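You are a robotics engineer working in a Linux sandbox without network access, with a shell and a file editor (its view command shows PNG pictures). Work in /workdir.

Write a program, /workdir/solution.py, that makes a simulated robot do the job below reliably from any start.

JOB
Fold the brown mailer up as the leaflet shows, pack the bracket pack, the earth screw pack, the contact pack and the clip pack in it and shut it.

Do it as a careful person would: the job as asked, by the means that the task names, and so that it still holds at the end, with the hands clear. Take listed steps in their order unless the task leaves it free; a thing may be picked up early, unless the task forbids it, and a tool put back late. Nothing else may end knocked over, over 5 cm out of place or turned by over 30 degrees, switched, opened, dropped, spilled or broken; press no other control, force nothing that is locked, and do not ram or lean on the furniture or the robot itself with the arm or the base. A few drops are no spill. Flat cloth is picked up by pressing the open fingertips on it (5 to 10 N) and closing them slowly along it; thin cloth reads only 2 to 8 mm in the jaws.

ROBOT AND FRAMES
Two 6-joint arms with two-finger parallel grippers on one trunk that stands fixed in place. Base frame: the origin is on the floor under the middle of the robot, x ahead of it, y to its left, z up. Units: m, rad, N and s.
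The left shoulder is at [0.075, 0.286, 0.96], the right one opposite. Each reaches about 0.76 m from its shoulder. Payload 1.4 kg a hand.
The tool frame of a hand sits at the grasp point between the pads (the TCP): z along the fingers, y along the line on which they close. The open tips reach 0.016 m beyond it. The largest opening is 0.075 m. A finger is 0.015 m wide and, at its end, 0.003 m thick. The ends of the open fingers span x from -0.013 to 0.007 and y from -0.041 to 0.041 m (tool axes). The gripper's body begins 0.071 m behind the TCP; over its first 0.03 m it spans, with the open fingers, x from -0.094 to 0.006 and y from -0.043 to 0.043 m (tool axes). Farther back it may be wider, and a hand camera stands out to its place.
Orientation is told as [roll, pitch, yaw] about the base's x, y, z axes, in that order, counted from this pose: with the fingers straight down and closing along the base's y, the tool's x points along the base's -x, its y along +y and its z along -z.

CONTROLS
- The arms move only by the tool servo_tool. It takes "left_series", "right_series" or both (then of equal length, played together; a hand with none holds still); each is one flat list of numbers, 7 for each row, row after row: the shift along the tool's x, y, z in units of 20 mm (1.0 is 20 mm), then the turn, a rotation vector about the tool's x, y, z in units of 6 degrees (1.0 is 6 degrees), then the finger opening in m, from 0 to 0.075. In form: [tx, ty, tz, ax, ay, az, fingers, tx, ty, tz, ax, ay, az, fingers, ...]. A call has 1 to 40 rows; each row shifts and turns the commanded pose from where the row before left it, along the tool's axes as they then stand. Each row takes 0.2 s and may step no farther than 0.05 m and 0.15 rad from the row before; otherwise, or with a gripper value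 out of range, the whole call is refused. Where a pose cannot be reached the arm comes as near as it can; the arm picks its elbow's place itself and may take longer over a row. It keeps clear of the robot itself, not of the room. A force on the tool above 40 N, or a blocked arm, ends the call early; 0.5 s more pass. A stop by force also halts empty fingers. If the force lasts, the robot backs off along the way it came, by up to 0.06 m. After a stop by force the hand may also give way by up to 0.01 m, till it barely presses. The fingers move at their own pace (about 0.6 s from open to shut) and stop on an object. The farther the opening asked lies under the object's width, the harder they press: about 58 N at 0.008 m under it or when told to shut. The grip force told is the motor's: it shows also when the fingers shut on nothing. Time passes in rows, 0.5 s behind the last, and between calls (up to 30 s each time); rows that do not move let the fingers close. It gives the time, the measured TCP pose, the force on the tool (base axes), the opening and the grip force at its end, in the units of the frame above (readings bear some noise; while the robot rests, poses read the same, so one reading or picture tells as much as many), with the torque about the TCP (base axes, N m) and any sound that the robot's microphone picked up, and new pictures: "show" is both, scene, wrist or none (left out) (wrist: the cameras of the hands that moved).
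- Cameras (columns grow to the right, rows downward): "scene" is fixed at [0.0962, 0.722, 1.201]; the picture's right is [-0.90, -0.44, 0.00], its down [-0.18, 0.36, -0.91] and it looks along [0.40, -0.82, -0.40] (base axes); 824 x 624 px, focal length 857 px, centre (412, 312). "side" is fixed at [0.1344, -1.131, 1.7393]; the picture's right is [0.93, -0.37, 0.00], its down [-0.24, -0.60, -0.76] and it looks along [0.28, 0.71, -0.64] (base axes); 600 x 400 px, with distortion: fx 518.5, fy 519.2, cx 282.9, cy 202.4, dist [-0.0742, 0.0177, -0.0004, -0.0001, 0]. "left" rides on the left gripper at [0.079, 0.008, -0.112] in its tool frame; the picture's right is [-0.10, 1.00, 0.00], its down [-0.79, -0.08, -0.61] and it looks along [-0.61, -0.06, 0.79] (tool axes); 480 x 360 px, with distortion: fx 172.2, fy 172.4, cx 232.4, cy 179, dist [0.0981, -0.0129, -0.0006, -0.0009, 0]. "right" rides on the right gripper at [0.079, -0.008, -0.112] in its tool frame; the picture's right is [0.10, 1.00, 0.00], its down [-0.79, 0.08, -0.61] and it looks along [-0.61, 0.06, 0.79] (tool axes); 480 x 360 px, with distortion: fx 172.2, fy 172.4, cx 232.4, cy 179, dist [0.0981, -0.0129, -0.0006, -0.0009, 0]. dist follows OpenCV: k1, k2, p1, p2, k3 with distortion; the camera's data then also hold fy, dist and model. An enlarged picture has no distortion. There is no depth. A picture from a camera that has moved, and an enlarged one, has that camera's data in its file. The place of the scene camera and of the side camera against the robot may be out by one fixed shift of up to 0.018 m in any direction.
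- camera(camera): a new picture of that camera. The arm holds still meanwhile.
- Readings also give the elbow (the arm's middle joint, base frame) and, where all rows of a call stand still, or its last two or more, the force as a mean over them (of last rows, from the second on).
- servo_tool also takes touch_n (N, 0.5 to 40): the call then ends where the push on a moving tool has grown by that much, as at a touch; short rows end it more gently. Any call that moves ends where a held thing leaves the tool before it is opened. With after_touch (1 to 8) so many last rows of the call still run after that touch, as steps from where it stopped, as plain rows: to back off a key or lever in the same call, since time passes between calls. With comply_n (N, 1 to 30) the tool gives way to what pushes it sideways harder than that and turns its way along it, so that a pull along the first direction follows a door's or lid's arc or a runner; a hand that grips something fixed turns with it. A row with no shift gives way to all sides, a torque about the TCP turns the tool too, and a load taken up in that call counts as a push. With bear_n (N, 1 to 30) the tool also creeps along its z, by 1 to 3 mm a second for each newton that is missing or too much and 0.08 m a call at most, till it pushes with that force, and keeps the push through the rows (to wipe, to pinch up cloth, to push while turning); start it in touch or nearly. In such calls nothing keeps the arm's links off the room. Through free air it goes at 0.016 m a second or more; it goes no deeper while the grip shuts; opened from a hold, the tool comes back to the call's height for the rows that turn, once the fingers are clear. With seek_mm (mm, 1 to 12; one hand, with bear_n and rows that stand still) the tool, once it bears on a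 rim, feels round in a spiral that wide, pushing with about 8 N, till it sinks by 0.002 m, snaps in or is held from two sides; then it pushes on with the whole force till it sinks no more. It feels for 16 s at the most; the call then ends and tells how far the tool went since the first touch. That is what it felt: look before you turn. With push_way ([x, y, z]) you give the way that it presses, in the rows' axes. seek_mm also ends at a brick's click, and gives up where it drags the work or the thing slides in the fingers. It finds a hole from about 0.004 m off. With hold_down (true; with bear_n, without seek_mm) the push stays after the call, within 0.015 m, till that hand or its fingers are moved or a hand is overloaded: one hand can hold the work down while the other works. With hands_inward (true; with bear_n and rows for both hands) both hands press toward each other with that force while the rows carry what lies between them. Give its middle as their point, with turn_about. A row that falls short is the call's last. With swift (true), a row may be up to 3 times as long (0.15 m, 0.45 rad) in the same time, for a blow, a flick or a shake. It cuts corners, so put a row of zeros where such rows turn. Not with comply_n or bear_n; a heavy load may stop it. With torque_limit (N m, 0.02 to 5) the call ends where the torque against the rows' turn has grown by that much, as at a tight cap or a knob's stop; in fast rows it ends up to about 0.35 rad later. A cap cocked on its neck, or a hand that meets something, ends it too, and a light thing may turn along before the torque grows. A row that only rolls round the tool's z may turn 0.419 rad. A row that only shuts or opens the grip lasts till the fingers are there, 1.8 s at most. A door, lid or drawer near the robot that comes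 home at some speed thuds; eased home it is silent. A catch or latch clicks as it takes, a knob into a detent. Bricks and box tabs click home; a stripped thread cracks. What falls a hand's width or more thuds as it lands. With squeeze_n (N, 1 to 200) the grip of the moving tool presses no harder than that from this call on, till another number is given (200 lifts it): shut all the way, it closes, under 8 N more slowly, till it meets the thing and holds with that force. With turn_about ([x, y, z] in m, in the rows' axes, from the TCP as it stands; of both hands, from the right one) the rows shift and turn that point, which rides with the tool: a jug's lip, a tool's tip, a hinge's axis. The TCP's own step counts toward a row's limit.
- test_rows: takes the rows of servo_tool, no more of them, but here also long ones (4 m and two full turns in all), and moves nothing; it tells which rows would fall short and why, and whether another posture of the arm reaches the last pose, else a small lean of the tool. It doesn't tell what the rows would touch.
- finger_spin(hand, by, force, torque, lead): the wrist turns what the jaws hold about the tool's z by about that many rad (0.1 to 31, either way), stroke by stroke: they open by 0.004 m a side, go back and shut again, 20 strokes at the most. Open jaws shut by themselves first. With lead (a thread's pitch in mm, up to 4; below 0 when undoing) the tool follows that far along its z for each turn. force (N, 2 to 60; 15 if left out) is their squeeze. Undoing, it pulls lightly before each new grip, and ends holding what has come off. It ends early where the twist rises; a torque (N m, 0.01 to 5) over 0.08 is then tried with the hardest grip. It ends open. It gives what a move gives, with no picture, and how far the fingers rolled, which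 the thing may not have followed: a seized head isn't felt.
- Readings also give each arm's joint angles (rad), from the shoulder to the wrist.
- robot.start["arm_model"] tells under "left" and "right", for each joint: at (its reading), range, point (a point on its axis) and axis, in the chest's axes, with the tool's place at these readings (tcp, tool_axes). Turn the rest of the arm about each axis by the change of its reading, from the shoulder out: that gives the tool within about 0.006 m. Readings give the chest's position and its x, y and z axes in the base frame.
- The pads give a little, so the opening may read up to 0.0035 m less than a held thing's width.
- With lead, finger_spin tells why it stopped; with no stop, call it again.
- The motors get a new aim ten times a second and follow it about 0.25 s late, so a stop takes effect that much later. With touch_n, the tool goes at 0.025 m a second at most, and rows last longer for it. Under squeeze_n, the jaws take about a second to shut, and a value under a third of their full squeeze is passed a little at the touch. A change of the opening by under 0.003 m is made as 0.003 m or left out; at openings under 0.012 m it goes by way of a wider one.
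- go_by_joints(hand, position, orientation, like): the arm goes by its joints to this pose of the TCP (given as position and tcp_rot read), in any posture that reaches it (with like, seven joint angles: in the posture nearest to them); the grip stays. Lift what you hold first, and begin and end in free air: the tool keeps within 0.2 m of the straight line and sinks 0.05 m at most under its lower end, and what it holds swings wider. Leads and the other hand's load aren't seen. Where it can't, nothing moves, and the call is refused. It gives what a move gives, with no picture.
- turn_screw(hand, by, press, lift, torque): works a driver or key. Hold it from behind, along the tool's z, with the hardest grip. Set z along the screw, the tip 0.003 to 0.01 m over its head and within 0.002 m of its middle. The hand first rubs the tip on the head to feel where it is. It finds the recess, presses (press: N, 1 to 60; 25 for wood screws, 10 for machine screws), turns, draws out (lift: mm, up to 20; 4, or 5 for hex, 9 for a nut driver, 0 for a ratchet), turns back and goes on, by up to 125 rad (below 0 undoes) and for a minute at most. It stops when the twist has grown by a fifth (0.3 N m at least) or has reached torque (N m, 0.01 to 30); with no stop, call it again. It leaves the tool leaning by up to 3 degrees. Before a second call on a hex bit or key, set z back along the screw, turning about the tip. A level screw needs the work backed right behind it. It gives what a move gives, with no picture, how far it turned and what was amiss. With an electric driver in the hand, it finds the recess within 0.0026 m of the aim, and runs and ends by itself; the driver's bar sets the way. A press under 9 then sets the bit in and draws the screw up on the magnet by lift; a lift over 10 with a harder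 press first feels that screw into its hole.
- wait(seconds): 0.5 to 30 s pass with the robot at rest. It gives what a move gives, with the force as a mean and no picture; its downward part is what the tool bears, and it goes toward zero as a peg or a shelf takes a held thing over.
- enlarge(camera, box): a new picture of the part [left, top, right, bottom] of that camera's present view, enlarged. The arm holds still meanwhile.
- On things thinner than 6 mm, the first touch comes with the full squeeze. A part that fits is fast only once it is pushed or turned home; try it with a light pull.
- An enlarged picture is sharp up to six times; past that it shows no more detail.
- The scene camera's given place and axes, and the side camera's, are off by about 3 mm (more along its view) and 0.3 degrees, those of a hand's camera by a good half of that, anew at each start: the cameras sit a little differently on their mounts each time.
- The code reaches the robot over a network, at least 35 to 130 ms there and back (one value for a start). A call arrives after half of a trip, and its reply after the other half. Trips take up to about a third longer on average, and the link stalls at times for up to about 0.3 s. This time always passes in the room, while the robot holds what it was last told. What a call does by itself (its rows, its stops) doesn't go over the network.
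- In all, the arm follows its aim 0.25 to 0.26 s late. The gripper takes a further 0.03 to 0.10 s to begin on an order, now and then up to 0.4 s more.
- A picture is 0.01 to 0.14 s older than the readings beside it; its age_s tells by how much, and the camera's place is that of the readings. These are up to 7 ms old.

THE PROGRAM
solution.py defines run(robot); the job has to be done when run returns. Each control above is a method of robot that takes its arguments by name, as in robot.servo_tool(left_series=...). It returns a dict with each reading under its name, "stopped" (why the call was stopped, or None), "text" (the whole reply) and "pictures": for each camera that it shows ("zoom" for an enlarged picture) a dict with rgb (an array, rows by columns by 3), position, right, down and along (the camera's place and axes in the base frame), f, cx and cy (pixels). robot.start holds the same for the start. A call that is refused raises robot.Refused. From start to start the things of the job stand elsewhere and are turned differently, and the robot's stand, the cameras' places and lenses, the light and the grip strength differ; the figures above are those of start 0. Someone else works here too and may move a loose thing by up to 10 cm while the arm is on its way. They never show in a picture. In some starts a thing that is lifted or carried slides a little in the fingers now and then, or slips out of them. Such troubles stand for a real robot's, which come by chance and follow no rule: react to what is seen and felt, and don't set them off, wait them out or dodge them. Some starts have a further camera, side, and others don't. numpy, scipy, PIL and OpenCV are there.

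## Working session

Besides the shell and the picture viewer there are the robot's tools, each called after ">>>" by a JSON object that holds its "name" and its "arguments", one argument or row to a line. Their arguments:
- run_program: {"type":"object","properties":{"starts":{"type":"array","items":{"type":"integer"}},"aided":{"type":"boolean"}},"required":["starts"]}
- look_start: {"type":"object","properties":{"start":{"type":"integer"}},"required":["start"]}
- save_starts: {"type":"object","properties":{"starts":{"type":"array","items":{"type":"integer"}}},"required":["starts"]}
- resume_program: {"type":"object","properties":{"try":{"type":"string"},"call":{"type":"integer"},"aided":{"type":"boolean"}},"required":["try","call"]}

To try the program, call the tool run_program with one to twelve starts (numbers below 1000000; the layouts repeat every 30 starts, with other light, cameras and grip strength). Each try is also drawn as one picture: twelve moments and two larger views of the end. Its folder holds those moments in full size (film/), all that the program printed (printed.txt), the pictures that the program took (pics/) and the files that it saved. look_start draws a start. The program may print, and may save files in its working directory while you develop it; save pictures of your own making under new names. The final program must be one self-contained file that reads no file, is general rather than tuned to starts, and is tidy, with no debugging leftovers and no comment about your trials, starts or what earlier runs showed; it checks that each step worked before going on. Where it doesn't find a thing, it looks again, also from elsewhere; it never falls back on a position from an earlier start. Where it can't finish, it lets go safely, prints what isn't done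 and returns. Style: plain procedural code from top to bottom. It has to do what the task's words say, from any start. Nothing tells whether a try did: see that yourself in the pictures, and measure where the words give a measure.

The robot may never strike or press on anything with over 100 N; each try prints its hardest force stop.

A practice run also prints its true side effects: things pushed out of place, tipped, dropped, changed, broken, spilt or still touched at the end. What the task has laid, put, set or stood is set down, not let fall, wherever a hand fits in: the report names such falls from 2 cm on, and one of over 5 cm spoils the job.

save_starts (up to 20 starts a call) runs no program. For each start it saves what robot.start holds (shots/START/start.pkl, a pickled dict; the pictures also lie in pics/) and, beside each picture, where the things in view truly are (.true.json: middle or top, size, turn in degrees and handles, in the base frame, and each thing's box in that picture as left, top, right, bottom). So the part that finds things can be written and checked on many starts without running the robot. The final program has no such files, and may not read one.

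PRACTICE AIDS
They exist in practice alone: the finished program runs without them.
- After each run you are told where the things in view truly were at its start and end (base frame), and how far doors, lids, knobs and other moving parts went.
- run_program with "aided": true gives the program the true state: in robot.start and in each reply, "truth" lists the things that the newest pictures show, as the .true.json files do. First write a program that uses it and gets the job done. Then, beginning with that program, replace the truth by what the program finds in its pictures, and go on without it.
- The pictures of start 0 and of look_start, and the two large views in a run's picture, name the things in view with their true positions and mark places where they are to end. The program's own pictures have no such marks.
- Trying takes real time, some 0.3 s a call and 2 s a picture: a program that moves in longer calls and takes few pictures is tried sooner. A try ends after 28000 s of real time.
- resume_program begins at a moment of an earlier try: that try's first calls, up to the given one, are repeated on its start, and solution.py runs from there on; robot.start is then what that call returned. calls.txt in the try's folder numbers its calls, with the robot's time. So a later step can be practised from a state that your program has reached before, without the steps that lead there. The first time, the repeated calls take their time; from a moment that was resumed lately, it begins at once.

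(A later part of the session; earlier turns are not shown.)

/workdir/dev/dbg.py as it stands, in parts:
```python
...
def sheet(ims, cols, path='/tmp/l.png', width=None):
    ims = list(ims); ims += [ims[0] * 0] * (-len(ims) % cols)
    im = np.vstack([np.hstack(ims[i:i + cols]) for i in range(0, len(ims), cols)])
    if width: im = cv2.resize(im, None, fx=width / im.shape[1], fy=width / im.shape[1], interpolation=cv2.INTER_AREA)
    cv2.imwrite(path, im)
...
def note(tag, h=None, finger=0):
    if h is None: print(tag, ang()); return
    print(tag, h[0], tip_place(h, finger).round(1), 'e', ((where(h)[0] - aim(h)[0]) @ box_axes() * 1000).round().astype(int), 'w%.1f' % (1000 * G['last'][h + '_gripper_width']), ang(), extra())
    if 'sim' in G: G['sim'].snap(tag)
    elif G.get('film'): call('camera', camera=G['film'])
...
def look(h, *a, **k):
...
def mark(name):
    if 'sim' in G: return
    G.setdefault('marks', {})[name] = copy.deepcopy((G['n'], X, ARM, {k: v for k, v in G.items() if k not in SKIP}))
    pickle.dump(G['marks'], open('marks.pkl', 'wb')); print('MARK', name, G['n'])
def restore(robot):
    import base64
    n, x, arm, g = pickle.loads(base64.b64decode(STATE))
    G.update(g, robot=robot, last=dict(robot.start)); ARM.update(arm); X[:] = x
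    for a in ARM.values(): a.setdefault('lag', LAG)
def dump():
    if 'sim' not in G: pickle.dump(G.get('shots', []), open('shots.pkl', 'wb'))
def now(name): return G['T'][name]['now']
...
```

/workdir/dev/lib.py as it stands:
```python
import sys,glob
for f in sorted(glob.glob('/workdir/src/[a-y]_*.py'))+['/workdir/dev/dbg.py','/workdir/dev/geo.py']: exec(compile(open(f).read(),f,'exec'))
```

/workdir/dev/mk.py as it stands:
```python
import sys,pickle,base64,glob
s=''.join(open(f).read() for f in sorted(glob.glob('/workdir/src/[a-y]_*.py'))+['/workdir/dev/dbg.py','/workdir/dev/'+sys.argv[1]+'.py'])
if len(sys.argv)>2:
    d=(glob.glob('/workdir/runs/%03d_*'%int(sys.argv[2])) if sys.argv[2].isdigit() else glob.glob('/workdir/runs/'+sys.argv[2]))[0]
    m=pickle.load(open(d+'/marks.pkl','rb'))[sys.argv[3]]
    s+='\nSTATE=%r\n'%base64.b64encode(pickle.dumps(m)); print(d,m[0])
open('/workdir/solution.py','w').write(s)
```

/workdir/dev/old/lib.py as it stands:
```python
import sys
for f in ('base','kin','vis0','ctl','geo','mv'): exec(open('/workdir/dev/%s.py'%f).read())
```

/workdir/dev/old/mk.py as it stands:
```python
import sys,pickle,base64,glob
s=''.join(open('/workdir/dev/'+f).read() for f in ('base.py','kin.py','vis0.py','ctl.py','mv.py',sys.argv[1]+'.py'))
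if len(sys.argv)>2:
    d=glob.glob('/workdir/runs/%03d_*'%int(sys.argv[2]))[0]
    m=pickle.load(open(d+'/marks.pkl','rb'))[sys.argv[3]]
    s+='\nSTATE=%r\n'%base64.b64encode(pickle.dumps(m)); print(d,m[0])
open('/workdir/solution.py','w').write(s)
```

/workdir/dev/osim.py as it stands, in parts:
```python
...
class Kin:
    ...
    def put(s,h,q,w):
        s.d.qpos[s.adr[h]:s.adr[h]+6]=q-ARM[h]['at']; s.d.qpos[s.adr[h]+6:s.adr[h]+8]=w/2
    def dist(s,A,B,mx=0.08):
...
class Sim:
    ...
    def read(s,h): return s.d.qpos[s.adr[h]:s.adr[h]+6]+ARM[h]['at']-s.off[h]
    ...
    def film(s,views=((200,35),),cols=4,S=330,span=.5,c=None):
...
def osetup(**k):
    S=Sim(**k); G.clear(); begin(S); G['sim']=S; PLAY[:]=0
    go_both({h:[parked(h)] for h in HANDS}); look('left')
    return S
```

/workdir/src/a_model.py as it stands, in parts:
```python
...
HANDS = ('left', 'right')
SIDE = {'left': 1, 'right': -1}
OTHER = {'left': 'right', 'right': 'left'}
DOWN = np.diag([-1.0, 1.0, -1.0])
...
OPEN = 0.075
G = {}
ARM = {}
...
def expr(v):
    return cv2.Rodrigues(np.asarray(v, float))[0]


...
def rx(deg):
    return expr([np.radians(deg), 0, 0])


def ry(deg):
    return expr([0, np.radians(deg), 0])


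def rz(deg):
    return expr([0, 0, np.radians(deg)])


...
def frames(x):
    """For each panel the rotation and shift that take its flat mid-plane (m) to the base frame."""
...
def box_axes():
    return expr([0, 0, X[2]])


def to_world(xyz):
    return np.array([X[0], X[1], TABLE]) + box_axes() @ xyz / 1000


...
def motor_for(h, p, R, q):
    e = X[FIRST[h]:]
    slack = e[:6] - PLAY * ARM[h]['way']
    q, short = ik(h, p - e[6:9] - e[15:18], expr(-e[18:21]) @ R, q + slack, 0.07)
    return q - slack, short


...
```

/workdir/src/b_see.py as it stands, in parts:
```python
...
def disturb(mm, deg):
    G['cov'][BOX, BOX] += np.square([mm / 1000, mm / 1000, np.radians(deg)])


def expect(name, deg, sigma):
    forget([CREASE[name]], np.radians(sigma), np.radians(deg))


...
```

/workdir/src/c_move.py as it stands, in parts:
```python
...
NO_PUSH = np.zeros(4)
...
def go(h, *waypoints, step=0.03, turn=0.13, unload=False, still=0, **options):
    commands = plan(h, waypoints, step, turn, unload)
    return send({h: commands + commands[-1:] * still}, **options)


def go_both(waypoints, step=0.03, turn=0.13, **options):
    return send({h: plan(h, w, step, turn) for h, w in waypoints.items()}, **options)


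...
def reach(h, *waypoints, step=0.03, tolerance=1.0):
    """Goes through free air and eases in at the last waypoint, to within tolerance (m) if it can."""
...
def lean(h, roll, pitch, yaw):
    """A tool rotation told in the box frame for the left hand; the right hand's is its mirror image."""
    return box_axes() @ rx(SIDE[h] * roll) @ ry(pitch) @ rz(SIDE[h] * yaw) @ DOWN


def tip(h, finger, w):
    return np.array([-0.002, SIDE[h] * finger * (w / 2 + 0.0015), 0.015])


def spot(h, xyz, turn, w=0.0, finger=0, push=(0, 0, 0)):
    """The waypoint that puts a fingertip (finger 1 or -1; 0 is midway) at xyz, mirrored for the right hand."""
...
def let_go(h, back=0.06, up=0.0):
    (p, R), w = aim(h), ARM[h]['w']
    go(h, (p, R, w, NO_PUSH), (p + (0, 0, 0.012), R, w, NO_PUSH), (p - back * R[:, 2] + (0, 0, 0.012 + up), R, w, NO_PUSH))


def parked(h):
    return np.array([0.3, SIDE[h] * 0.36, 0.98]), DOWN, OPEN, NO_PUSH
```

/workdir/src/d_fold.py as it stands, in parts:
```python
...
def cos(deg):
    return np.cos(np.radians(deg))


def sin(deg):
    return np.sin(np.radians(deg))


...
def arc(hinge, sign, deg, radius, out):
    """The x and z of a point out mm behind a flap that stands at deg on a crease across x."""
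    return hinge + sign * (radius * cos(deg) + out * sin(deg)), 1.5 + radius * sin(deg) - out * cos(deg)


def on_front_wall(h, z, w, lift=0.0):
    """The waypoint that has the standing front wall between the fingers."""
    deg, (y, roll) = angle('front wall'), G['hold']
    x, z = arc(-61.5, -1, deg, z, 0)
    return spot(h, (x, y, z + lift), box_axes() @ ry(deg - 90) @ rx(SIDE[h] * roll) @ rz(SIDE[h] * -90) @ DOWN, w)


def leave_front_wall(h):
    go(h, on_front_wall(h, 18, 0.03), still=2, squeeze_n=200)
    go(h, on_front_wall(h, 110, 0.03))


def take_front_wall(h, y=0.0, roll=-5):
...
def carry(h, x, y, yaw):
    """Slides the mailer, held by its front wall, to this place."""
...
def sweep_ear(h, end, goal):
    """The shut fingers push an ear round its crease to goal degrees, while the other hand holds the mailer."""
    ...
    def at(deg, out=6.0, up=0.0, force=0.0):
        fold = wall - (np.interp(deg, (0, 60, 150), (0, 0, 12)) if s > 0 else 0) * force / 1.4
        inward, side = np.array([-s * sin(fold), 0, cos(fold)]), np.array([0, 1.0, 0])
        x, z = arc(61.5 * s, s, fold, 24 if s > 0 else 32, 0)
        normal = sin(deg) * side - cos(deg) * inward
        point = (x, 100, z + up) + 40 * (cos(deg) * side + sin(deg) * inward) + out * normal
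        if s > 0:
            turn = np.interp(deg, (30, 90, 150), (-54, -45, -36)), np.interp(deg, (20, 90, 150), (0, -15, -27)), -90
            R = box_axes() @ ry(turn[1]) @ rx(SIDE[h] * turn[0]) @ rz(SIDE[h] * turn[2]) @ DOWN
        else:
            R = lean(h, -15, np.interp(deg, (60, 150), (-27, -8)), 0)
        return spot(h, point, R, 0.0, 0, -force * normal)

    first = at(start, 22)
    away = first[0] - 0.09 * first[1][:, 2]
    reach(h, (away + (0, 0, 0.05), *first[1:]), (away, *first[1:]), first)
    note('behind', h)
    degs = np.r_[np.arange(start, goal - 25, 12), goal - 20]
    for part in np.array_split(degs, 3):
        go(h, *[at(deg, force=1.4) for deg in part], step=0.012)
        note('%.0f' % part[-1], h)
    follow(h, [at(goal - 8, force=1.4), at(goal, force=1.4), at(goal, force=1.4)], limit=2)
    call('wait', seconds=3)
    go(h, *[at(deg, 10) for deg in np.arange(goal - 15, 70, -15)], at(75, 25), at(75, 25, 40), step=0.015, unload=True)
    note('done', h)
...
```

```bash
cd /workdir; cat > dev/opt.py <<'EOF'
# orientation search along a path (dev only); exec after osim
import itertools
def set_state(S, folds):
    K=S.K; d=K.d; d.qpos[:]=S.d.qpos
    for n,a in folds.items(): d.qpos[S.qa[S.hn.index(n)]]=np.radians(a)
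def clearance(S,h,wp,q0,ignore=(),tipskip=True):
    """(score mm, what, q)"""
    K=S.K; q,short=motor_for(h,wp[0],wp[1],q0)
    if short>1e-3: return -50-short*1e3,'ik',q0
    lo,hi=ARM[h]['range'].T; m=np.minimum(q-lo,hi-q); m[2]=(m[2]-.25)/2
    K.put(h,q,wp[2]); mujoco.mj_kinematics(K.m,K.d)
    mine=[i for i in K.g[h] if '.l1' not in K.nm[i]]
    cards=[i for i in K.cards if K.nm[i] not in ignore]
    body=[i for i in mine if '.f' not in K.nm[i] or K.nm[i][-1]=='2']
    near=[i for i in cards if K.nm[i] in ('base',) or 'outer' in K.nm[i] or 'inner' in K.nm[i] or 'top' in K.nm[i]] if tipskip else []
    out=[(m.min()*.15,'J%d'%(m.argmin()+1),''),K.dist(mine,[i for i in cards if i not in near],.04),K.dist(body,near+[i for i in K.cards if K.nm[i] in ignore]+[K.nm.index('table')],.04)]
    a=K.dist(mine,[K.slab],.06); out.append((a[0]-.012,*a[1:]))
    a=K.dist(mine,K.g[OTHER[h]],.06); out.append((a[0]-.005,*a[1:]))
    b=min(out,key=lambda x:x[0]); return b[0]*1e3,'%s/%s'%b[1:],q
def search(S,h,stations,grid,jump=1,extra=None):
    """stations: list of (make(turn)->waypoint, folds, ignore). grid: three lists. Maximises the least clearance, then the sum."""
    shape=tuple(map(len,grid)); T=[];W=[]
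    for make,folds,ignore in stations:
        set_state(S,folds); t=np.zeros(shape); w={}; q0=ARM[h]['q']
        for ix in np.ndindex(shape):
            turn=tuple(g[i] for g,i in zip(grid,ix)); wp=make(turn)
            if wp is None: t[ix],w[ix]=-99,'no'; continue
            t[ix],w[ix],_=clearance(S,h,wp,q0,ignore)
        T.append(t);W.append(w)
    cost=[np.exp(-np.clip(t,-30,40)/6) for t in T]; acc=[cost[0]]; back=[]
    for c in cost[1:]:
        a=np.full(shape,1e18); b={}
        for ix in np.ndindex(shape):
            for dx in itertools.product(range(-jump,jump+1),repeat=3):
                j=tuple(np.add(ix,dx))
                if min(j)<0 or any(np.greater_equal(j,shape)): continue
                v=acc[-1][j]+c[ix]+.01*np.abs(dx).sum()
                if v<a[ix]: a[ix]=v;b[ix]=j
        acc.append(a);back.append(b)
    ix=np.unravel_index(acc[-1].argmin(),shape); path=[ix]
    for b in back[::-1]: path.append(b[path[-1]])
    for k,ix in enumerate(path[::-1]): print(k,tuple(g[i] for g,i in zip(grid,ix)),'%.0f'%T[k][ix],W[k][ix])
def turned(h,pitch,roll,yaw): return box_axes()@ry(pitch)@rx(SIDE[h]*roll)@rz(SIDE[h]*yaw)@DOWN
EOF
cat > /tmp/o.py <<'EOF'
exec(open('/workdir/dev/lib.py').read()); exec(open('/workdir/dev/osim.py').read()); exec(open('/workdir/dev/opt.py').read())
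S=osetup(box=eval(sys.argv[1]),mu=.6,folds={'front wall':82,'back wall':82,'lid':6})
take_front_wall('right',55,-25); look('left'); h='left'
st=[]
for deg,fold,out in ((0,80,20),(10,88,6),(30,90,6),(50,90,6),(70,86,6),(90,82,6),(115,76,6),(140,70,6),(160,68,6)):
    inward, side = np.array([-sin(fold), 0, cos(fold)]), np.array([0, 1.0, 0])
    x, z = arc(61.5, 1, fold, 24, 0); normal = sin(deg) * side - cos(deg) * inward
    point = (x, 100, z) + 42 * (cos(deg) * side + sin(deg) * inward) + out * normal
    def make(t,point=point,normal=normal):
        R=turned(h,*t); B=box_axes().T@R
        top=max((-(B@np.array(v))@normal)/np.linalg.norm(v) for v in itertools.product((2,-52),(-13,13),(-62,)))
        return spot(h,point,R) if top<.35 else None
    st.append((make,{'back wall':fold,'left back ear':deg},('left back ear',)+(('back wall',) if deg>130 else ())))
search(S,h,st,([10,0,-10,-20,-30,-40,-50],[-20,-30,-40,-50,-58],[40,20,0,-20,-40,-60,-80,-100]))
EOF
time python /tmp/o.py .41,0,0
```

```text
grip r [-63.7  54.6  21.1] e [0 0 0] w2.7 bwa=81 fwa=82 li=6 | 410 1 0 a0 t0  :: r.f+1.0>fw:24 r.f+1.1>fw:13 r.f-1.0>fw:18 r.f-1.1>fw:18
0 (-10, -50, 40) 36 l.f+1.2/left back ear
1 (-10, -50, 40) 37 l.l5.0/left inner wall
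2 (-20, -50, 40) 37 l.l5.0/left lid wing
3 (-30, -50, 40) 32 l.l5.0/left inner wall
4 (-30, -40, 40) 29 l.l5.0/left lid wing
5 (-30, -30, 40) 30 l.f-1.1/left lid wing
6 (-40, -20, 40) 26 l.l5.0/left front ear
7 (-40, -20, 40) 32 l.f-1.2/left lid wing
8 (-40, -20, 40) 24 l.f-1.2/left lid wing
real	0m4.850s
user	0m4.840s
sys	0m0.120s
```

```bash
cd /workdir; python - <<'EOF'
s=open('src/d_fold.py').read()
s=s.replace('''            turn = np.interp(deg, (30, 90, 150), (-54, -45, -36)), np.interp(deg, (20, 90, 150), (0, -15, -27)), -90
            R = box_axes() @ ry(turn[1]) @ rx(SIDE[h] * turn[0]) @ rz(SIDE[h] * turn[2]) @ DOWN
        else:
            R = lean(h, -15, np.interp(deg, (60, 150), (-27, -8)), 0)
        return spot(h, point, R, 0.0, 0, -force * normal)
''','''            R = pitched(h, np.interp(deg, (0, 50, 120), (-10, -28, -40)), np.interp(deg, (45, 120), (-48, -20)), 35)
        else:
            R = pitched(h, np.interp(deg, (60, 150), (-20, -8)), -15, 0)
        return spot(h, point, R, 0.0, 0, -force * normal)
''')
s=s.replace("box_axes() @ ry(deg - 90) @ rx(SIDE[h] * roll) @ rz(SIDE[h] * -90) @ DOWN","pitched(h, deg - 90, roll, -90)")
s=s.replace('''    first = at(start, 22)
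    away = first[0] - 0.09 * first[1][:, 2]
    reach(h, (away + (0, 0, 0.05), *first[1:]), (away, *first[1:]), first)
''','''    first = at(start, 20)
    away = first[0] - 0.07 * first[1][:, 2]
    reach(h, (away + (0, 0, 0.06), *first[1:]), (away, *first[1:]), first)
''')
open('src/d_fold.py','w').write(s)
s=open('src/c_move.py').read()
s=s.replace('''def tip(h''','''def pitched(h, pitch, roll, yaw):
    """Like lean, but the hand is rolled sideways first and then pitched."""
    return box_axes() @ ry(pitch) @ rx(SIDE[h] * roll) @ rz(SIDE[h] * yaw) @ DOWN


def tip(h''',1)
open('src/c_move.py','w').write(s)
EOF
sed -i 's/^def turned.*/turned=pitched/' dev/opt.py
cat > /tmp/t.py <<'EOF'
exec(open('/workdir/dev/lib.py').read()); exec(open('/workdir/dev/osim.py').read())
S=osetup(box=eval(sys.argv[1]),mu=.6,folds={'front wall':82,'back wall':82,'lid':6})
take_front_wall('right',55,-25); look('left')
sweep_ear('left','back',160); look('left'); sweep_ear('left','front',160)
S.frames=S.frames[1:]; S.film(((140,35),),4,380,.55)
EOF
for b in .42,0,0 ; do python /tmp/t.py $b | sed 's/r.f[-+]1.[01]>fw:[0-9]* *//g' | cut -c1-220; done
```

```text
grip r [-63.7  54.6  21.1] e [0 0 0] w2.7 bwa=81 fwa=82 li=6 | 420 1 0 a0 t0  :: 
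behind l [ 85.2 140.   24. ] e [0 0 0] w0.0 bwa=81 fwa=81 li=6 | 421 2 0 a1 t0  :: 
48 l [ 42.  132.7  29.9] e [ 2  1 -1] w0.0 bwa=93 fwa=86 lbea=40 li=6 | 420 2 5 a1 t4  :: l.f+1.0>lbe:2 l.f+1.1>lbe:1 l.f-1.0>lbe:2 
96 l [ 29.9 102.6  36.9] e [2 1 0] w0.0 bwa=81 fwa=82 lbea=96 li=6 | 421 2 0 a1 t0  :: l.f-1.0>lbe:3 
140 l [46.4 74.8 40.1] e [5 1 3] w0.0 bwa=72 fwa=81 lbea=134 li=6 | 423 -0 0 a0 t0  :: l.f-1.0>lbe:2 
follow l [53.5 69.1 38.7] e [5 1 4] w0.0 bwa=68 fwa=81 lbea=143 li=6 | 424 -1 0 a-0 t0  :: l.f-1.0>lbe:2 
follow l [55.2 65.4 34.9] e [3 1 2] w0.0 bwa=68 fwa=81 lbea=149 li=6 | 425 -1 0 a-0 t0  :: l.f-1.0>lbe:2 
follow l [53.6 65.4 33.3] e [1 1 0] w0.0 bwa=69 fwa=81 lbea=147 li=6 | 426 -1 1 a-1 t0  :: l.f-1.0>lbe:2 
done l [ 33.7 134.2  72.4] e [0 0 0] w0.0 bwa=81 fwa=81 lbea=77 li=6 | 425 -0 0 a0 t0  :: l.f-1.0>lbe:2 
behind l [-86.3 140.   31.7] e [0 0 0] w0.0 bwa=81 fwa=81 lbea=77 li=6 | 425 1 0 a0 t0  :: 
48 l [-37.5 129.5  41.4] e [ 4 -2  2] w0.0 bwa=80 fwa=81 lbea=77 lfea=54 li=6 | 427 -1 0 a-1 t0  :: l.f-1.0>lfe:3 l.f-1.1>lfe:3 
96 l [-26.9 102.4  41.6] e [0 1 1] w0.0 bwa=80 fwa=81 lbea=77 lfea=92 li=6 | 427 -1 0 a-1 t0  :: l.f-1.0>lfe:2 
140 l [-39.3  77.8  37.7] e [-3  4 -1] w0.0 bwa=80 fwa=81 lbea=77 lfea=145 li=6 | 427 -1 0 a-1 t0  :: l.f-1.0>lfe:2 l.f-1.1>lfe:2 
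follow l [-44.8  72.2  36.3] e [-2  4 -1] w0.0 bwa=80 fwa=81 lbea=77 lfea=157 li=6 | 426 -1 0 a-0 t0  :: l.f-1.0>lfe:1 l.f-1.1>lfe:2 
follow l [-48.2  65.8  35.9] e [-1  1 -1] w0.0 bwa=80 fwa=81 lbea=77 lfea=165 li=6 | 426 -0 0 a-0 t0  :: l.f-1.0>lfe:1 l.f-1.1>lfe:1 
follow l [-47.5  65.2  36.5] e [ 0  1 -1] w0.0 bwa=80 fwa=81 lbea=77 lfea=163 li=6 | 426 -0 0 a0 t0  :: l.f-1.0>lfe:1 l.f-1.1>lfe:1 
done l [-35.1 133.8  79.8] e [ 0 -1  0] w0.0 bwa=81 fwa=81 lbea=77 lfea=86 li=6 | 425 0 0 a0 t0  :: l.f-1.0>lfe:1 l.f-1.1>lfe:1 
```

```bash
cd /workdir; cat >> dev/dbg.py <<'EOF'
def peek(h, xyz=(-50, 170, 130), turn=(-15, -10, -30), cheat=()):
    reach(h, spot(h, xyz, turn, OPEN))
    for n in cheat:
        if 'sim' not in G and n in G['T']: expect(n, now(n), 2)
    return look(h)
EOF
cat > dev/e18.py <<'EOF'
def run(robot):
    restore(robot); G['min']=1.5
    go('left', parked('left'))
    for h in HANDS:
        o=OTHER[h]
        take_front_wall(o,55,-25)
        if h=='left': carry(o,.415,0,0)
        disturb(3,1.5); peek(h)
        sweep_ear(h,'back',172); disturb(2,1); peek(h,cheat=[h+' back ear'])
        sweep_ear(h,'front',163); disturb(2,1); peek(h,cheat=[h+' front ear'])
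        leave_front_wall(o); disturb(2,1); peek(o); peek(h)
        mark('ears_'+h); dump()
EOF
cd dev; python mk.py e18 30 back
```

```text
/workdir/runs/030_start20 175
```

>>> {"name": "resume_program", "arguments": {
  "try": "030_start20",
  "call": 175,
  "aided": true
}}

```text
start 20: the program ran to its end; ended at 410 s after 76 calls; force stops 0; side effects: none; picture: runs/031_start20/film.png
truly, at the start (base frame, m): brown mailer middle [0.391, 0.021, 0.741], turned -93.0 degrees; bracket pack middle [0.426, 0.355, 0.752], turned -137.0 degrees; brown mailer inside top [0.395, 0.021, 0.743], turned -93.0 degrees; earth screw pack middle [0.582, 0.207, 0.749], turned -159.0 degrees; contact pack middle [0.422, -0.367, 0.75], turned -88.0 degrees; clip pack middle [0.504, -0.269, 0.749], turned 121.0 degrees; brown mailer left front ear middle [0.306, 0.153, 0.741], turned to -0.0 degrees (shut 90.0, open 0.0); brown mailer front wall middle [0.298, 0.026, 0.741], turned to 0.0 degrees (shut 90.0, open 0.0); brown mailer left outer wall middle [0.398, 0.156, 0.741], turned to 0.0 degrees (shut 90.0, open 0.0); brown mailer right front ear middle [0.293, -0.101, 0.741], turned to -0.0 degrees (shut 90.0, open 0.0); brown mailer left wall top middle [0.399, 0.191, 0.741], turned to 0.0 degrees (shut 90.0, open 0.0); brown mailer right outer wall middle [0.384, -0.113, 0.741], turned to 0.0 degrees (shut 90.0, open 0.0); brown mailer right wall top middle [0.383, -0.148, 0.741], turned to 0.0 degrees (shut 90.0, open 0.0); brown mailer left inner wall middle [0.401, 0.225, 0.741], turned to 0.0 degrees (shut 90.0, open 0.0); brown mailer right inner wall middle [0.381, -0.182, 0.741], turned to 0.0 degrees (shut 90.0, open 0.0); brown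 mailer left back ear middle [0.489, 0.144, 0.741], turned to 0.0 degrees (shut 90.0, open 0.0)
truly, at the end (base frame, m): brown mailer middle [0.415, -0.007, 0.741], turned -92.0 degrees; bracket pack middle [0.426, 0.355, 0.752], turned -137.0 degrees; brown mailer inside top [0.419, -0.007, 0.743], turned -92.0 degrees; earth screw pack middle [0.579, 0.215, 0.749], turned -172.0 degrees; contact pack middle [0.422, -0.367, 0.75], turned -88.0 degrees; clip pack middle [0.507, -0.272, 0.749], turned 115.0 degrees; brown mailer right front ear middle [0.373, -0.1, 0.775], turned to 100.5 degrees (shut 90.0, open 0.0); brown mailer left front ear middle [0.381, 0.089, 0.775], turned to 100.7 degrees (shut 90.0, open 0.0); brown mailer right wall top middle [0.408, -0.177, 0.742], turned to -0.4 degrees (shut 90.0, open 0.0); brown mailer left wall top middle [0.422, 0.163, 0.742], turned to 0.1 degrees (shut 90.0, open 0.0); brown mailer right inner wall middle [0.407, -0.211, 0.742], turned to 0.3 degrees (shut 90.0, open 0.0); brown mailer left inner wall middle [0.423, 0.197, 0.742], turned to -0.0 degrees (shut 90.0, open 0.0); brown mailer right outer wall middle [0.41, -0.142, 0.742], turned to 0.1 degrees (shut 90.0, open 0.0); brown mailer left outer wall middle [0.42, 0.128, 0.742], turned to 0.4 degrees (shut 90.0, open 0.0); brown mailer left back ear middle [0.473, 0.089, 0.782], turned to 92.9 degrees (shut 90.0, open 0.0); brown mailer left lid wing middle [0.539, 0.104, 0.851], turned to 1.2 degrees (shut 90.0, open 0.0)
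truly, parts that move: brown mailer left front ear turns from 90 (shut) to 0 (open) degrees: -0 at the start, -4.3 to 172 on the way, 100.7 at the end; brown mailer front wall turns from 90 (shut) to 0 (open) degrees: 0 at the start, 0 to 97.3 on the way, 83.4 at the end; brown mailer left outer wall turns from 90 (shut) to 0 (open) degrees: 0 at the start, -0.5 to 2.3 on the way, 0.4 at the end; brown mailer right front ear turns from 90 (shut) to 0 (open) degrees: -0 at the start, -4.3 to 172 on the way, 100.5 at the end; brown mailer left wall top turns from 90 (shut) to 0 (open) degrees: 0 at the start, 0 to 0.3 on the way, 0.1 at the end; brown mailer right outer wall turns from 90 (shut) to 0 (open) degrees: 0 at the start, -0.3 to 1.7 on the way, 0.1 at the end; brown mailer right wall top turns from 90 (shut) to 0 (open) degrees: 0 at the start, -0.4 to 0.5 on the way, -0.4 at the end; brown mailer left inner wall turns from 90 (shut) to 0 (open) degrees: 0 at the start, 0 to 0 on the way, -0 at the end
d [-3.7  0.7 -0. ] fwa=84/83 bwa=79/61 li=7/? lfea=101/101 lbea=93/? rfea=0/-4
 look#3 r True 0.78 moved [ 0.7  3.2 -1.2] fwa=84/? bwa=79/? li=7/? lfea=101/101 lbea=93/93 rfea=0/-4
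 look#4 l True 0.76 moved [ 0.1 -0.9 -0.2] fwa=84/? bwa=79/? li=7/? lfea=101/101 lbea=93/93 rfea=0/-4
MARK ears_left 213
grip l [-61.7  56.4  20.2] e [ 2  1 -1] w2.2 bwa=61 fwa=83 lbea=93 lfea=101 rfea=-4 | 414 -6 1 a-3 t0 
 look#5 r True 0.79 moved [4.1 0.9 0.6] fwa=84/83 bwa=79/? li=7/? lfea=101/101 lbea=93/93 rfea=-0/-4
behind r [ 96.  145.5  35. ] e [10 -5 12] w0.0 fwa=84 lbea=93 lfea=101 rbea=-5 | 414 -5 0 a-2 t0 
48 r [ 25.1 123.4  29.4] e [-15   7  -2] w0.0 fwa=84 lbea=93 lfea=101 rfea=-4 | 414 -5 1 a-2 t0 
108 r [28.7 82.2 42.7] e [-2 10  4] w0.0 bwa=58 fwa=84 lbea=93 lfea=101 rfea=-4 | 414 -6 1 a-2 t0 
152 r [53.9 61.7 39.4] e [5 6 4] w0.0 bwa=58 fwa=84 lfea=101 li=7 rfea=-4 | 414 -6 1 a-2 t0 
follow r [63.1 58.3 37. ] e [7 5 4] w0.0 bwa=58 fwa=84 lbea=93 lfea=101 li=7 | 414 -6 1 a-2 t0 
follow r [64.2 57.9 32.2] e [4 3 2] w0.0 bwa=58 fwa=84 lbea=93 lfea=101 li=7 | 414 -6 1 a-2 t0 
follow r [63.5 58.7 31.6] e [3 2 1] w0.0 bwa=58 fwa=84 lbea=93 lfea=101 li=7 | 414 -6 1 a-2 t0 
done r [ 42.5 135.5  78.6] e [ 8 -1  5] w0.0 fwa=84 lbea=93 lfea=101 rfea=-4 | 414 -7 1 a-2 t0 
 look#6 r True 0.78 moved [-0.7  0.2  0.1] fwa=84/84 bwa=79/58 li=7/? lfea=101/101 lbea=93/93 rfea=-0/-4
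behind r [-84.4 140.9  29.8] e [ 1 -1 -3] w0.0 fwa=84 lbea=93 lfea=101 rfea=-4 | 414 -7 1 a-2 t0  TIGHT r3:0.58
48 r [-37.4 129.2  39.2] e [1 3 1] w0.0 fwa=84 lbea=93 lfea=101 rfea=48 | 416 -6 1 a-1 t0 
96 r [-23.4  98.8  40.1] e [1 3 1] w0.0 fwa=84 lbea=93 lfea=101 rfea=92 | 416 -6 1 a-1 t0 
143 r [-38.9  71.4  36.5] e [-3  0 -1] w0.0 fwa=84 lbea=93 lfea=101 rfea=154 | 416 -6 1 a-2 t0 
follow r [-46.2  66.2  36.3] e [-3  0  0] w0.0 fwa=84 lbea=93 lfea=101 rfea=169 | 416 -6 1 a-2 t0 
follow r [-49.4  64.4  34.1] e [ 0 -1 -1] w0.0 fwa=84 lbea=93 lfea=101 rfea=172 | 415 -6 1 a-2 t0 
follow r [-49.2  64.   34.2] e [-1 -1 -2] w0.0 fwa=84 lbea=93 lfea=101 rfea=172 | 415 -6 1 a-2 t0 
done r [-27.9 134.5  81.6] e [5 0 3] w0.0 fwa=84 lbea=93 lfea=101 rfea=100 | 415 -7 1 a-2 t0 
 look#7 r True 0.84 moved [-2.   0.3  0. ] fwa=84/84 bwa=79/59 li=7/? lfea=101/101 lbea=93/93 rfea=101/100
 look#8 l True 0.80 moved [ 0.3 -1.9 -0. ] fwa=84/? bwa=79/? li=8/? lfea=101/101 lbea=93/93 rfea=100/100
 look#9 r True 0.82 moved [ 0.2  1.  -0.3] fwa=84/? bwa=79/? li=8/? lfea=101/101 lbea=93/93 rfea=100/100
MARK ears_right 251
```

```bash
cd /workdir; head -24 runs/031_start20/printed.txt | cut -c1-200; ls runs/031_start20/pics/*png; python - <<'EOF'
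exec(open('/workdir/dev/lib.py').read())
import glob
fs=sorted(glob.glob('runs/031_start20/pics/*t.png'))
sheet([cv2.imread(f) for f in fs[:3]+fs[5:8]],3,width=1500)
EOF
```

```text
grip r [-64.4  55.2  19.1] e [-1  0 -2] w2.1 bwa=77 fwa=84 lfea=-4 li=7 rfea=-4 | 391 -19 1 a21 t0  TIGHT l3:0.50
 look#0 l True 0.87 moved [ 0.6 -0.7  0.1] fwa=84/83 bwa=79/77 li=7/? lfea=-0/-4 rfea=0/-4
behind l [ 93.3 136.7  28.6] e [ 8 -3  5] w0.0 fwa=83 rfea=-4 | 412 -2 1 a0 t1 
48 l [ 29.1 131.1  19.4] e [-11   0 -11] w0.0 fwa=83 lbea=59 lfea=-4 rfea=-4 | 410 -1 1 a0 t1 
108 l [22.9 86.9 31.9] e [-7 -5 -7] w0.0 bwa=76 fwa=83 lbea=109 lfea=-4 rfea=-4 | 412 -3 1 a-1 t1 
152 l [56.1 63.1 44.4] e [ 7 -4  8] w0.0 bwa=61 fwa=83 lbea=143 lfea=-4 li=7 rfea=-4 | 413 -4 1 a-1 t1 
follow l [62.7 60.2 41.5] e [ 7 -2  8] w0.0 bwa=60 fwa=83 lbea=152 li=7 rfea=-4 | 413 -4 1 a-1 t1 
follow l [66.1 58.2 36.9] e [ 6 -3  6] w0.0 bwa=60 fwa=82 lbea=160 li=7 rfea=-4 | 413 -4 1 a-1 t1 
follow l [64.8 60.2 33.7] e [ 4 -1  3] w0.0 bwa=60 fwa=82 lbea=160 li=7 rfea=-4 | 413 -4 1 a-1 t1 
done l [ 40.7 135.8  67.3] e [ 6  2 -6] w0.0 fwa=83 lbea=93 lfea=-4 rfea=-4 | 413 -4 1 a-1 t1 
 look#1 l True 0.74 moved [-3.9 -0.5  0.2] fwa=84/83 bwa=79/? li=7/? lfea=-0/-4 lbea=93/? rfea=0/-4
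behind l [-81.2 143.2  31. ] e [ 4  3 -2] w0.0 fwa=83 lbea=93 rfea=-4 | 413 -4 1 a-1 t0  TIGHT l3:0.57
48 l [-33.  129.   40.3] e [ 5 -3  2] w0.0 fwa=82 lbea=93 lfea=48 rfea=-4 | 419 -5 2 a-3 t1 
96 l [-22.3  96.9  42.1] e [ 2 -4  3] w0.0 fwa=82 lbea=93 lfea=94 rfea=-4 | 418 -5 2 a-2 t1 
143 l [-39.3  70.9  39. ] e [-3 -1  2] w0.0 bwa=61 fwa=82 lbea=93 lfea=161 rfea=-4 | 418 -5 2 a-2 t1 
follow l [-45.   65.5  39. ] e [-2 -1  2] w0.0 bwa=61 fwa=82 lbea=93 lfea=172 rfea=-4 | 417 -5 2 a-2 t1 
follow l [-48.7  63.3  34.5] e [ 0  0 -1] w0.0 bwa=61 fwa=83 lbea=93 lfea=172 rfea=-4 | 415 -5 1 a-1 t0 
follow l [-48.4  63.3  34.1] e [-1  0 -2] w0.0 bwa=61 fwa=83 lbea=93 lfea=172 rfea=-4 | 415 -5 1 a-1 t0 
done l [-29.4 136.9  71.8] e [ 3  3 -6] w0.0 fwa=83 lbea=93 lfea=101 rfea=-4 | 415 -5 1 a-2 t0 
 look#2 l True 0.79 moved [-3.7  0.7 -0. ] fwa=84/83 bwa=79/61 li=7/? lfea=101/101 lbea=93/? rfea=0/-4
 look#3 r True 0.78 moved [ 0.7  3.2 -1.2] fwa=84/? bwa=79/? li=7/? lfea=101/101 lbea=93/93 rfea=0/-4
 look#4 l True 0.76 moved [ 0.1 -0.9 -0.2] fwa=84/? bwa=79/? li=7/? lfea=101/101 lbea=93/93 rfea=0/-4
MARK ears_left 213
grip l [-61.7  56.4  20.2] e [ 2  1 -1] w2.2 bwa=61 fwa=83 lbea=93 lfea=101 rfea=-4 | 414 -6 1 a-3 t0 
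runs/031_start20/pics/215_right.png
runs/031_start20/pics/224_left.png
runs/031_start20/pics/238_left.png
runs/031_start20/pics/251_left.png
runs/031_start20/pics/255_right.png
runs/031_start20/pics/257_left.png
runs/031_start20/pics/266_right.png
runs/031_start20/pics/279_right.png
runs/031_start20/pics/292_right.png
runs/031_start20/pics/296_left.png
runs/031_start20/pics/298_right.png
```

View /tmp/l.png

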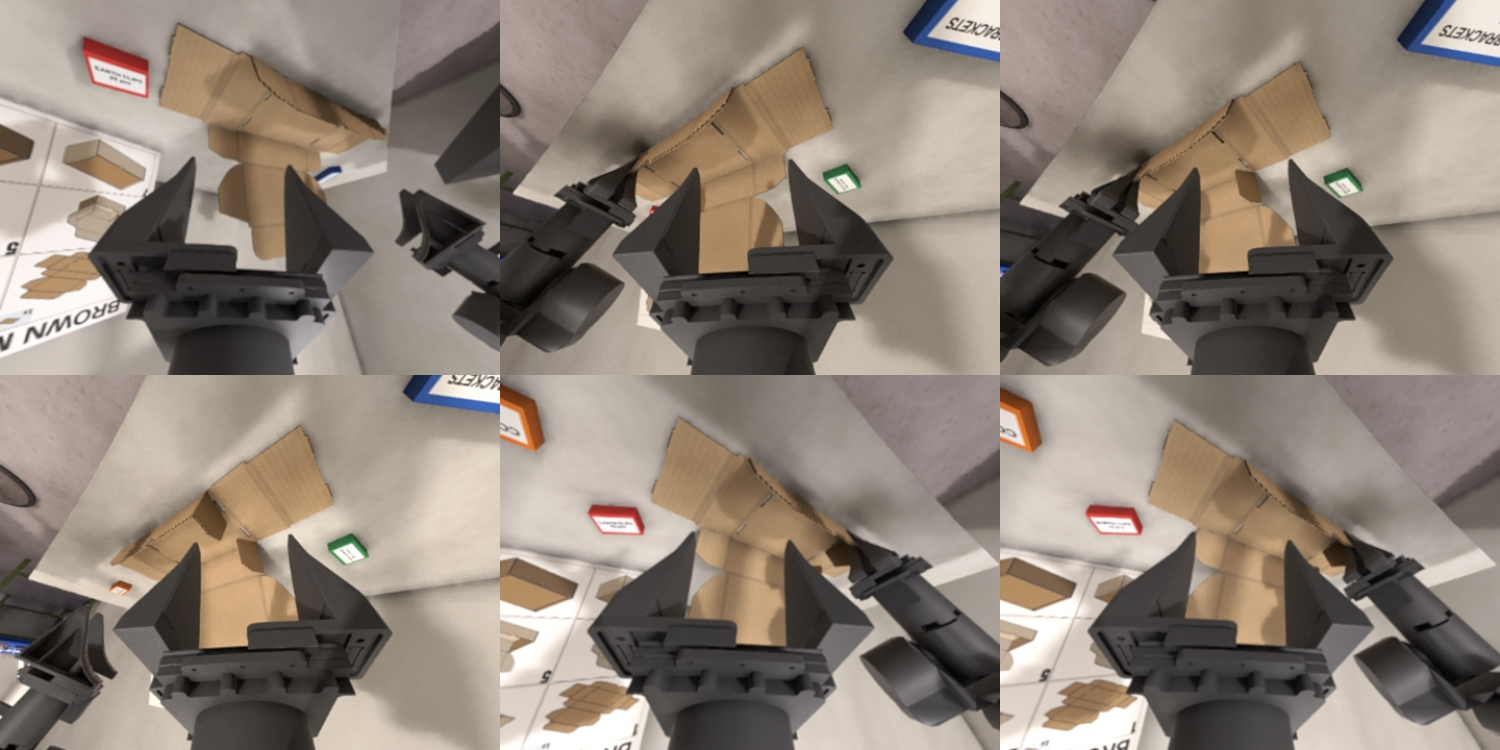

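```bash
cd /workdir
python - <<'EOF'
s=open('src/d_fold.py').read()
s+='''

def rolled_about(h, waypoint, y, deg):
    """The waypoint carried along when hand h's side of the mailer is raised by deg about the line at y."""
    p, R, w, push = waypoint
    foot, Q = to_world((0, SIDE[h] * y, 0)), expr(box_axes()[:, 0] * np.radians(SIDE[h] * deg))
    return foot + Q @ (p - foot), Q @ R, w, push


def roll_side(h, first, x=-12):
    o = OTHER[h]

    def finger(y, z, roll, w=0.0, push=(0, 0, 0)):
        return spot(h, (x, y, z), pitched(h, np.interp(roll, (-50, -20), (-18, -30)), roll, 0), w, -1, push)

    def outer(deg):
        force = 1.2 * np.array([0, -sin(deg), cos(deg)])
        off = np.interp(deg, (20, 45), (12, 4))
        return finger(103.2 + 108 * cos(deg) + off * sin(deg), 1.5 + 108 * sin(deg) - off * cos(deg), -50, np.interp(deg, (60, 90), (0, 0.06)), force)

    def inner(deg):
        radius = np.interp(deg, (90, 180, 260), (44, 42, 44))
        y, z = 99.8 + radius * cos(deg) + 3 * sin(deg), 65 + radius * sin(deg) - 3 * cos(deg)
        low = np.interp(deg, (90, 135, 180, 225, 255), (55, 50, 45, 28, 22))
        wide = np.interp(deg, (90, 135), (142, 106.5)) - y
        force = np.interp(deg, (90, 110, 135, 160), (1.2, 3, 2.5, 0))
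        down = np.interp(deg, (110, 180, 250), (0, 3, 1))
        return finger(y, z, -np.degrees(np.arctan2(z - low, wide)), np.hypot(z - low, wide) / 1000 - 0.003, (0, -force, -down))

    held = on_front_wall(o, 18, 0)
    pivot, tilt = (-236, 8) if first else (-105, 12)
    go(o, rolled_about(h, on_front_wall(o, 18, 0, 2), pivot, tilt), step=0.015)
    note('tilt', o)
    reach(h, finger(290, 120, -50), finger(275, 25, -50))
    go(h, finger(208, 18, -50), step=0.015)
    note('under', h)
    go_both({h: [outer(20), outer(28)], o: [held, (*held[:3], np.array([0, 0, -12, 0]))]}, step=0.012)
    note('level', h)
    for degs in ((40, 52, 64), (76, 88)):
        go(h, *[outer(deg) for deg in degs], step=0.015)
        note(degs[-1], h, -1)
    for degs in ((100, 112, 124), (136, 148, 160), (172, 184, 196), (208, 220, 232), (244, 255)):
        go(h, *[inner(deg) for deg in degs], step=0.008, squeeze_n=20)
        note(degs[-1], h, -1)
    shut = spot(h, (x, 99.8, 20), pitched(h, -30, 0, 0), 0)
    go(h, shut, still=5, squeeze_n=30)
    note('shut', h)
    go(h, (*shut[:2], 0.04, NO_PUSH), still=2, squeeze_n=200)
    note('open', h)
    let_go(h, 0.08)
    go(o, held)
'''
open('src/d_fold.py','w').write(s)
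EOF
cat > /tmp/t.py <<'EOF'
exec(open('/workdir/dev/lib.py').read()); exec(open('/workdir/dev/osim.py').read())
F={h+' '+e+' ear':float(sys.argv[2]) for h in HANDS for e in ('front','back')}
S=osetup(box=(.415,0,0),mu=float(sys.argv[3]),folds={'front wall':82,'back wall':float(sys.argv[1]),'lid':6,**F})
take_front_wall('right',45,-25); look('left')
roll_side('left',True)
S.frames=S.frames[1:]; S.film(((180,8),),4,380,.5)
EOF
python /tmp/t.py 82 92 .6 | sed 's/r.f[-+]1.[01]>fw:[0-9]* *//g; s/r[bf]ea=9. //g' | cut -c1-240
```

```text
grip r [-63.6  44.6  21.1] e [0 0 0] w2.7 bwa=81 fwa=82 lbea=92 lfea=92 li=6 | 415 1 0 a0 t0  :: 
tilt r [-66.   54.1  46.5] e [-2 -4 -3] w2.7 bwa=78 fwa=75 lbea=92 lfea=92 li=6 rowa=3 | 413 -6 23 a1 t10  :: 
under l [ -8.2 216.4  15.9] e [ 3  7 -3] w0.0 bwa=77 fwa=73 lbea=92 lfea=92 li=6 | 414 -12 16 a-0 t10  :: l.f-1.0>liw:3 
level l [ -7.6 209.5  43.5] e [ 4  5 -1] w0.0 bwa=81 fwa=83 lbea=92 lfea=92 liwa=5 lowa=21 lwto=5 li=6 | 415 -6 0 a-1 t0  :: l.f-1.0>liw:2 
64 l [-11.1 154.1 100.2] e [1 0 1] w7.9 bwa=81 fwa=83 lbea=92 lfea=92 liwa=3 lowa=58 lwto=4 li=6 | 415 -6 0 a-1 t0  :: l.f-1.0>liw:2 
88 l [-12.6 110.  113.8] e [ 0 -1  2] w56.0 bwa=81 fwa=82 lbea=92 lfea=92 liwa=3 lowa=82 lwto=4 li=6 | 415 -6 0 a-1 t0  :: l.f-1.0>liw:2 
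124 l [-12.   77.4 107.1] e [ 0 -1  2] w60.2 bwa=80 fwa=82 lbea=100 lfea=103 liwa=8 lowa=92 lwto=17 li=6 | 416 -6 0 a-1 t0  :: l.f-1.0>liw:3 
160 l [-11.8  59.3  88.4] e [ 0 -2  3] w54.6 bwa=80 fwa=82 lbea=96 lfea=97 liwa=7 lowa=91 lwto=55 li=6 | 416 -7 0 a-1 t0  :: l.f-1.0>liw:3 
196 l [-11.7  55.2  61.8] e [ 0 -3  3] w48.3 bwa=83 fwa=82 lbea=97 lfea=98 liwa=35 lowa=91 lwto=71 li=6 | 416 -7 0 a-1 t0  :: l.f-1.0>liw:5 
232 l [-7.  64.4 43.1] e [ 5 -6  7] w33.5 bwa=83 fwa=83 lbea=89 lfea=89 liwa=72 lowa=88 lwto=68 li=6 | 416 -7 0 a-1 t0  :: l.f+1.0>low:7 l.f-1.0>liw:5 
255 l [-4.5 78.2 36. ] e [ 7 -7 10] w18.5 bwa=83 fwa=83 lbea=89 lfea=89 liwa=100 lowa=89 lwto=65 li=6 | 416 -7 0 a-1 t0  :: l.f+1.0>low:7 l.f-1.0>liw:5 
shut l [-5.6 94.1 32.1] e [ 6 -6 10] w8.6 bwa=85 fwa=84 lbea=90 lfea=90 liwa=115 lowa=90 lwto=65 li=6 | 415 -6 1 a-1 t1  :: l.f+1.0>low:30 l.f+1.1>low:33 l.f-1.0>liw:28 l.f-1.1>liw:23 
open l [-6.7 92.  29.2] e [ 5 -8  7] w40.1 bwa=84 fwa=83 lbea=89 lfea=89 liwa=97 lowa=89 lwto=60 li=6 | 415 -6 1 a-0 t0  :: l.f+1.0>low:30 l.f+1.1>low:30 l.f-1.0>liw:38 l.f-1.1>liw:18 
```

```bash
cd /workdir; cat > dev/e19.py <<'EOF'
def run(robot):
    restore(robot); G['min']=1.5
    expect('back wall',59,3); expect('right back ear',93,5)
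    go('right', parked('right')); go('left', parked('left'))
    for h in HANDS[:1]:
        o=OTHER[h]
        take_front_wall(o,45,-25)
        disturb(3,1.5); peek(h); mark('held_'+h)
        G['film']='scene'
        roll_side(h,h=='left')
        G['film']=None
        for n,a in (('outer wall',90),('wall top',90),('inner wall',90),('front ear',90),('back ear',90)): expect(h+' '+n,a,3)
        expect('back wall',86,4); disturb(3,1.5); peek(h); note('side')
        leave_front_wall(o); disturb(2,1); peek(o); peek(h); note('left')
        mark('side_'+h); dump()
EOF
cd dev; python mk.py e19 31 ears_right
```

```text
/workdir/runs/031_start20 251
```

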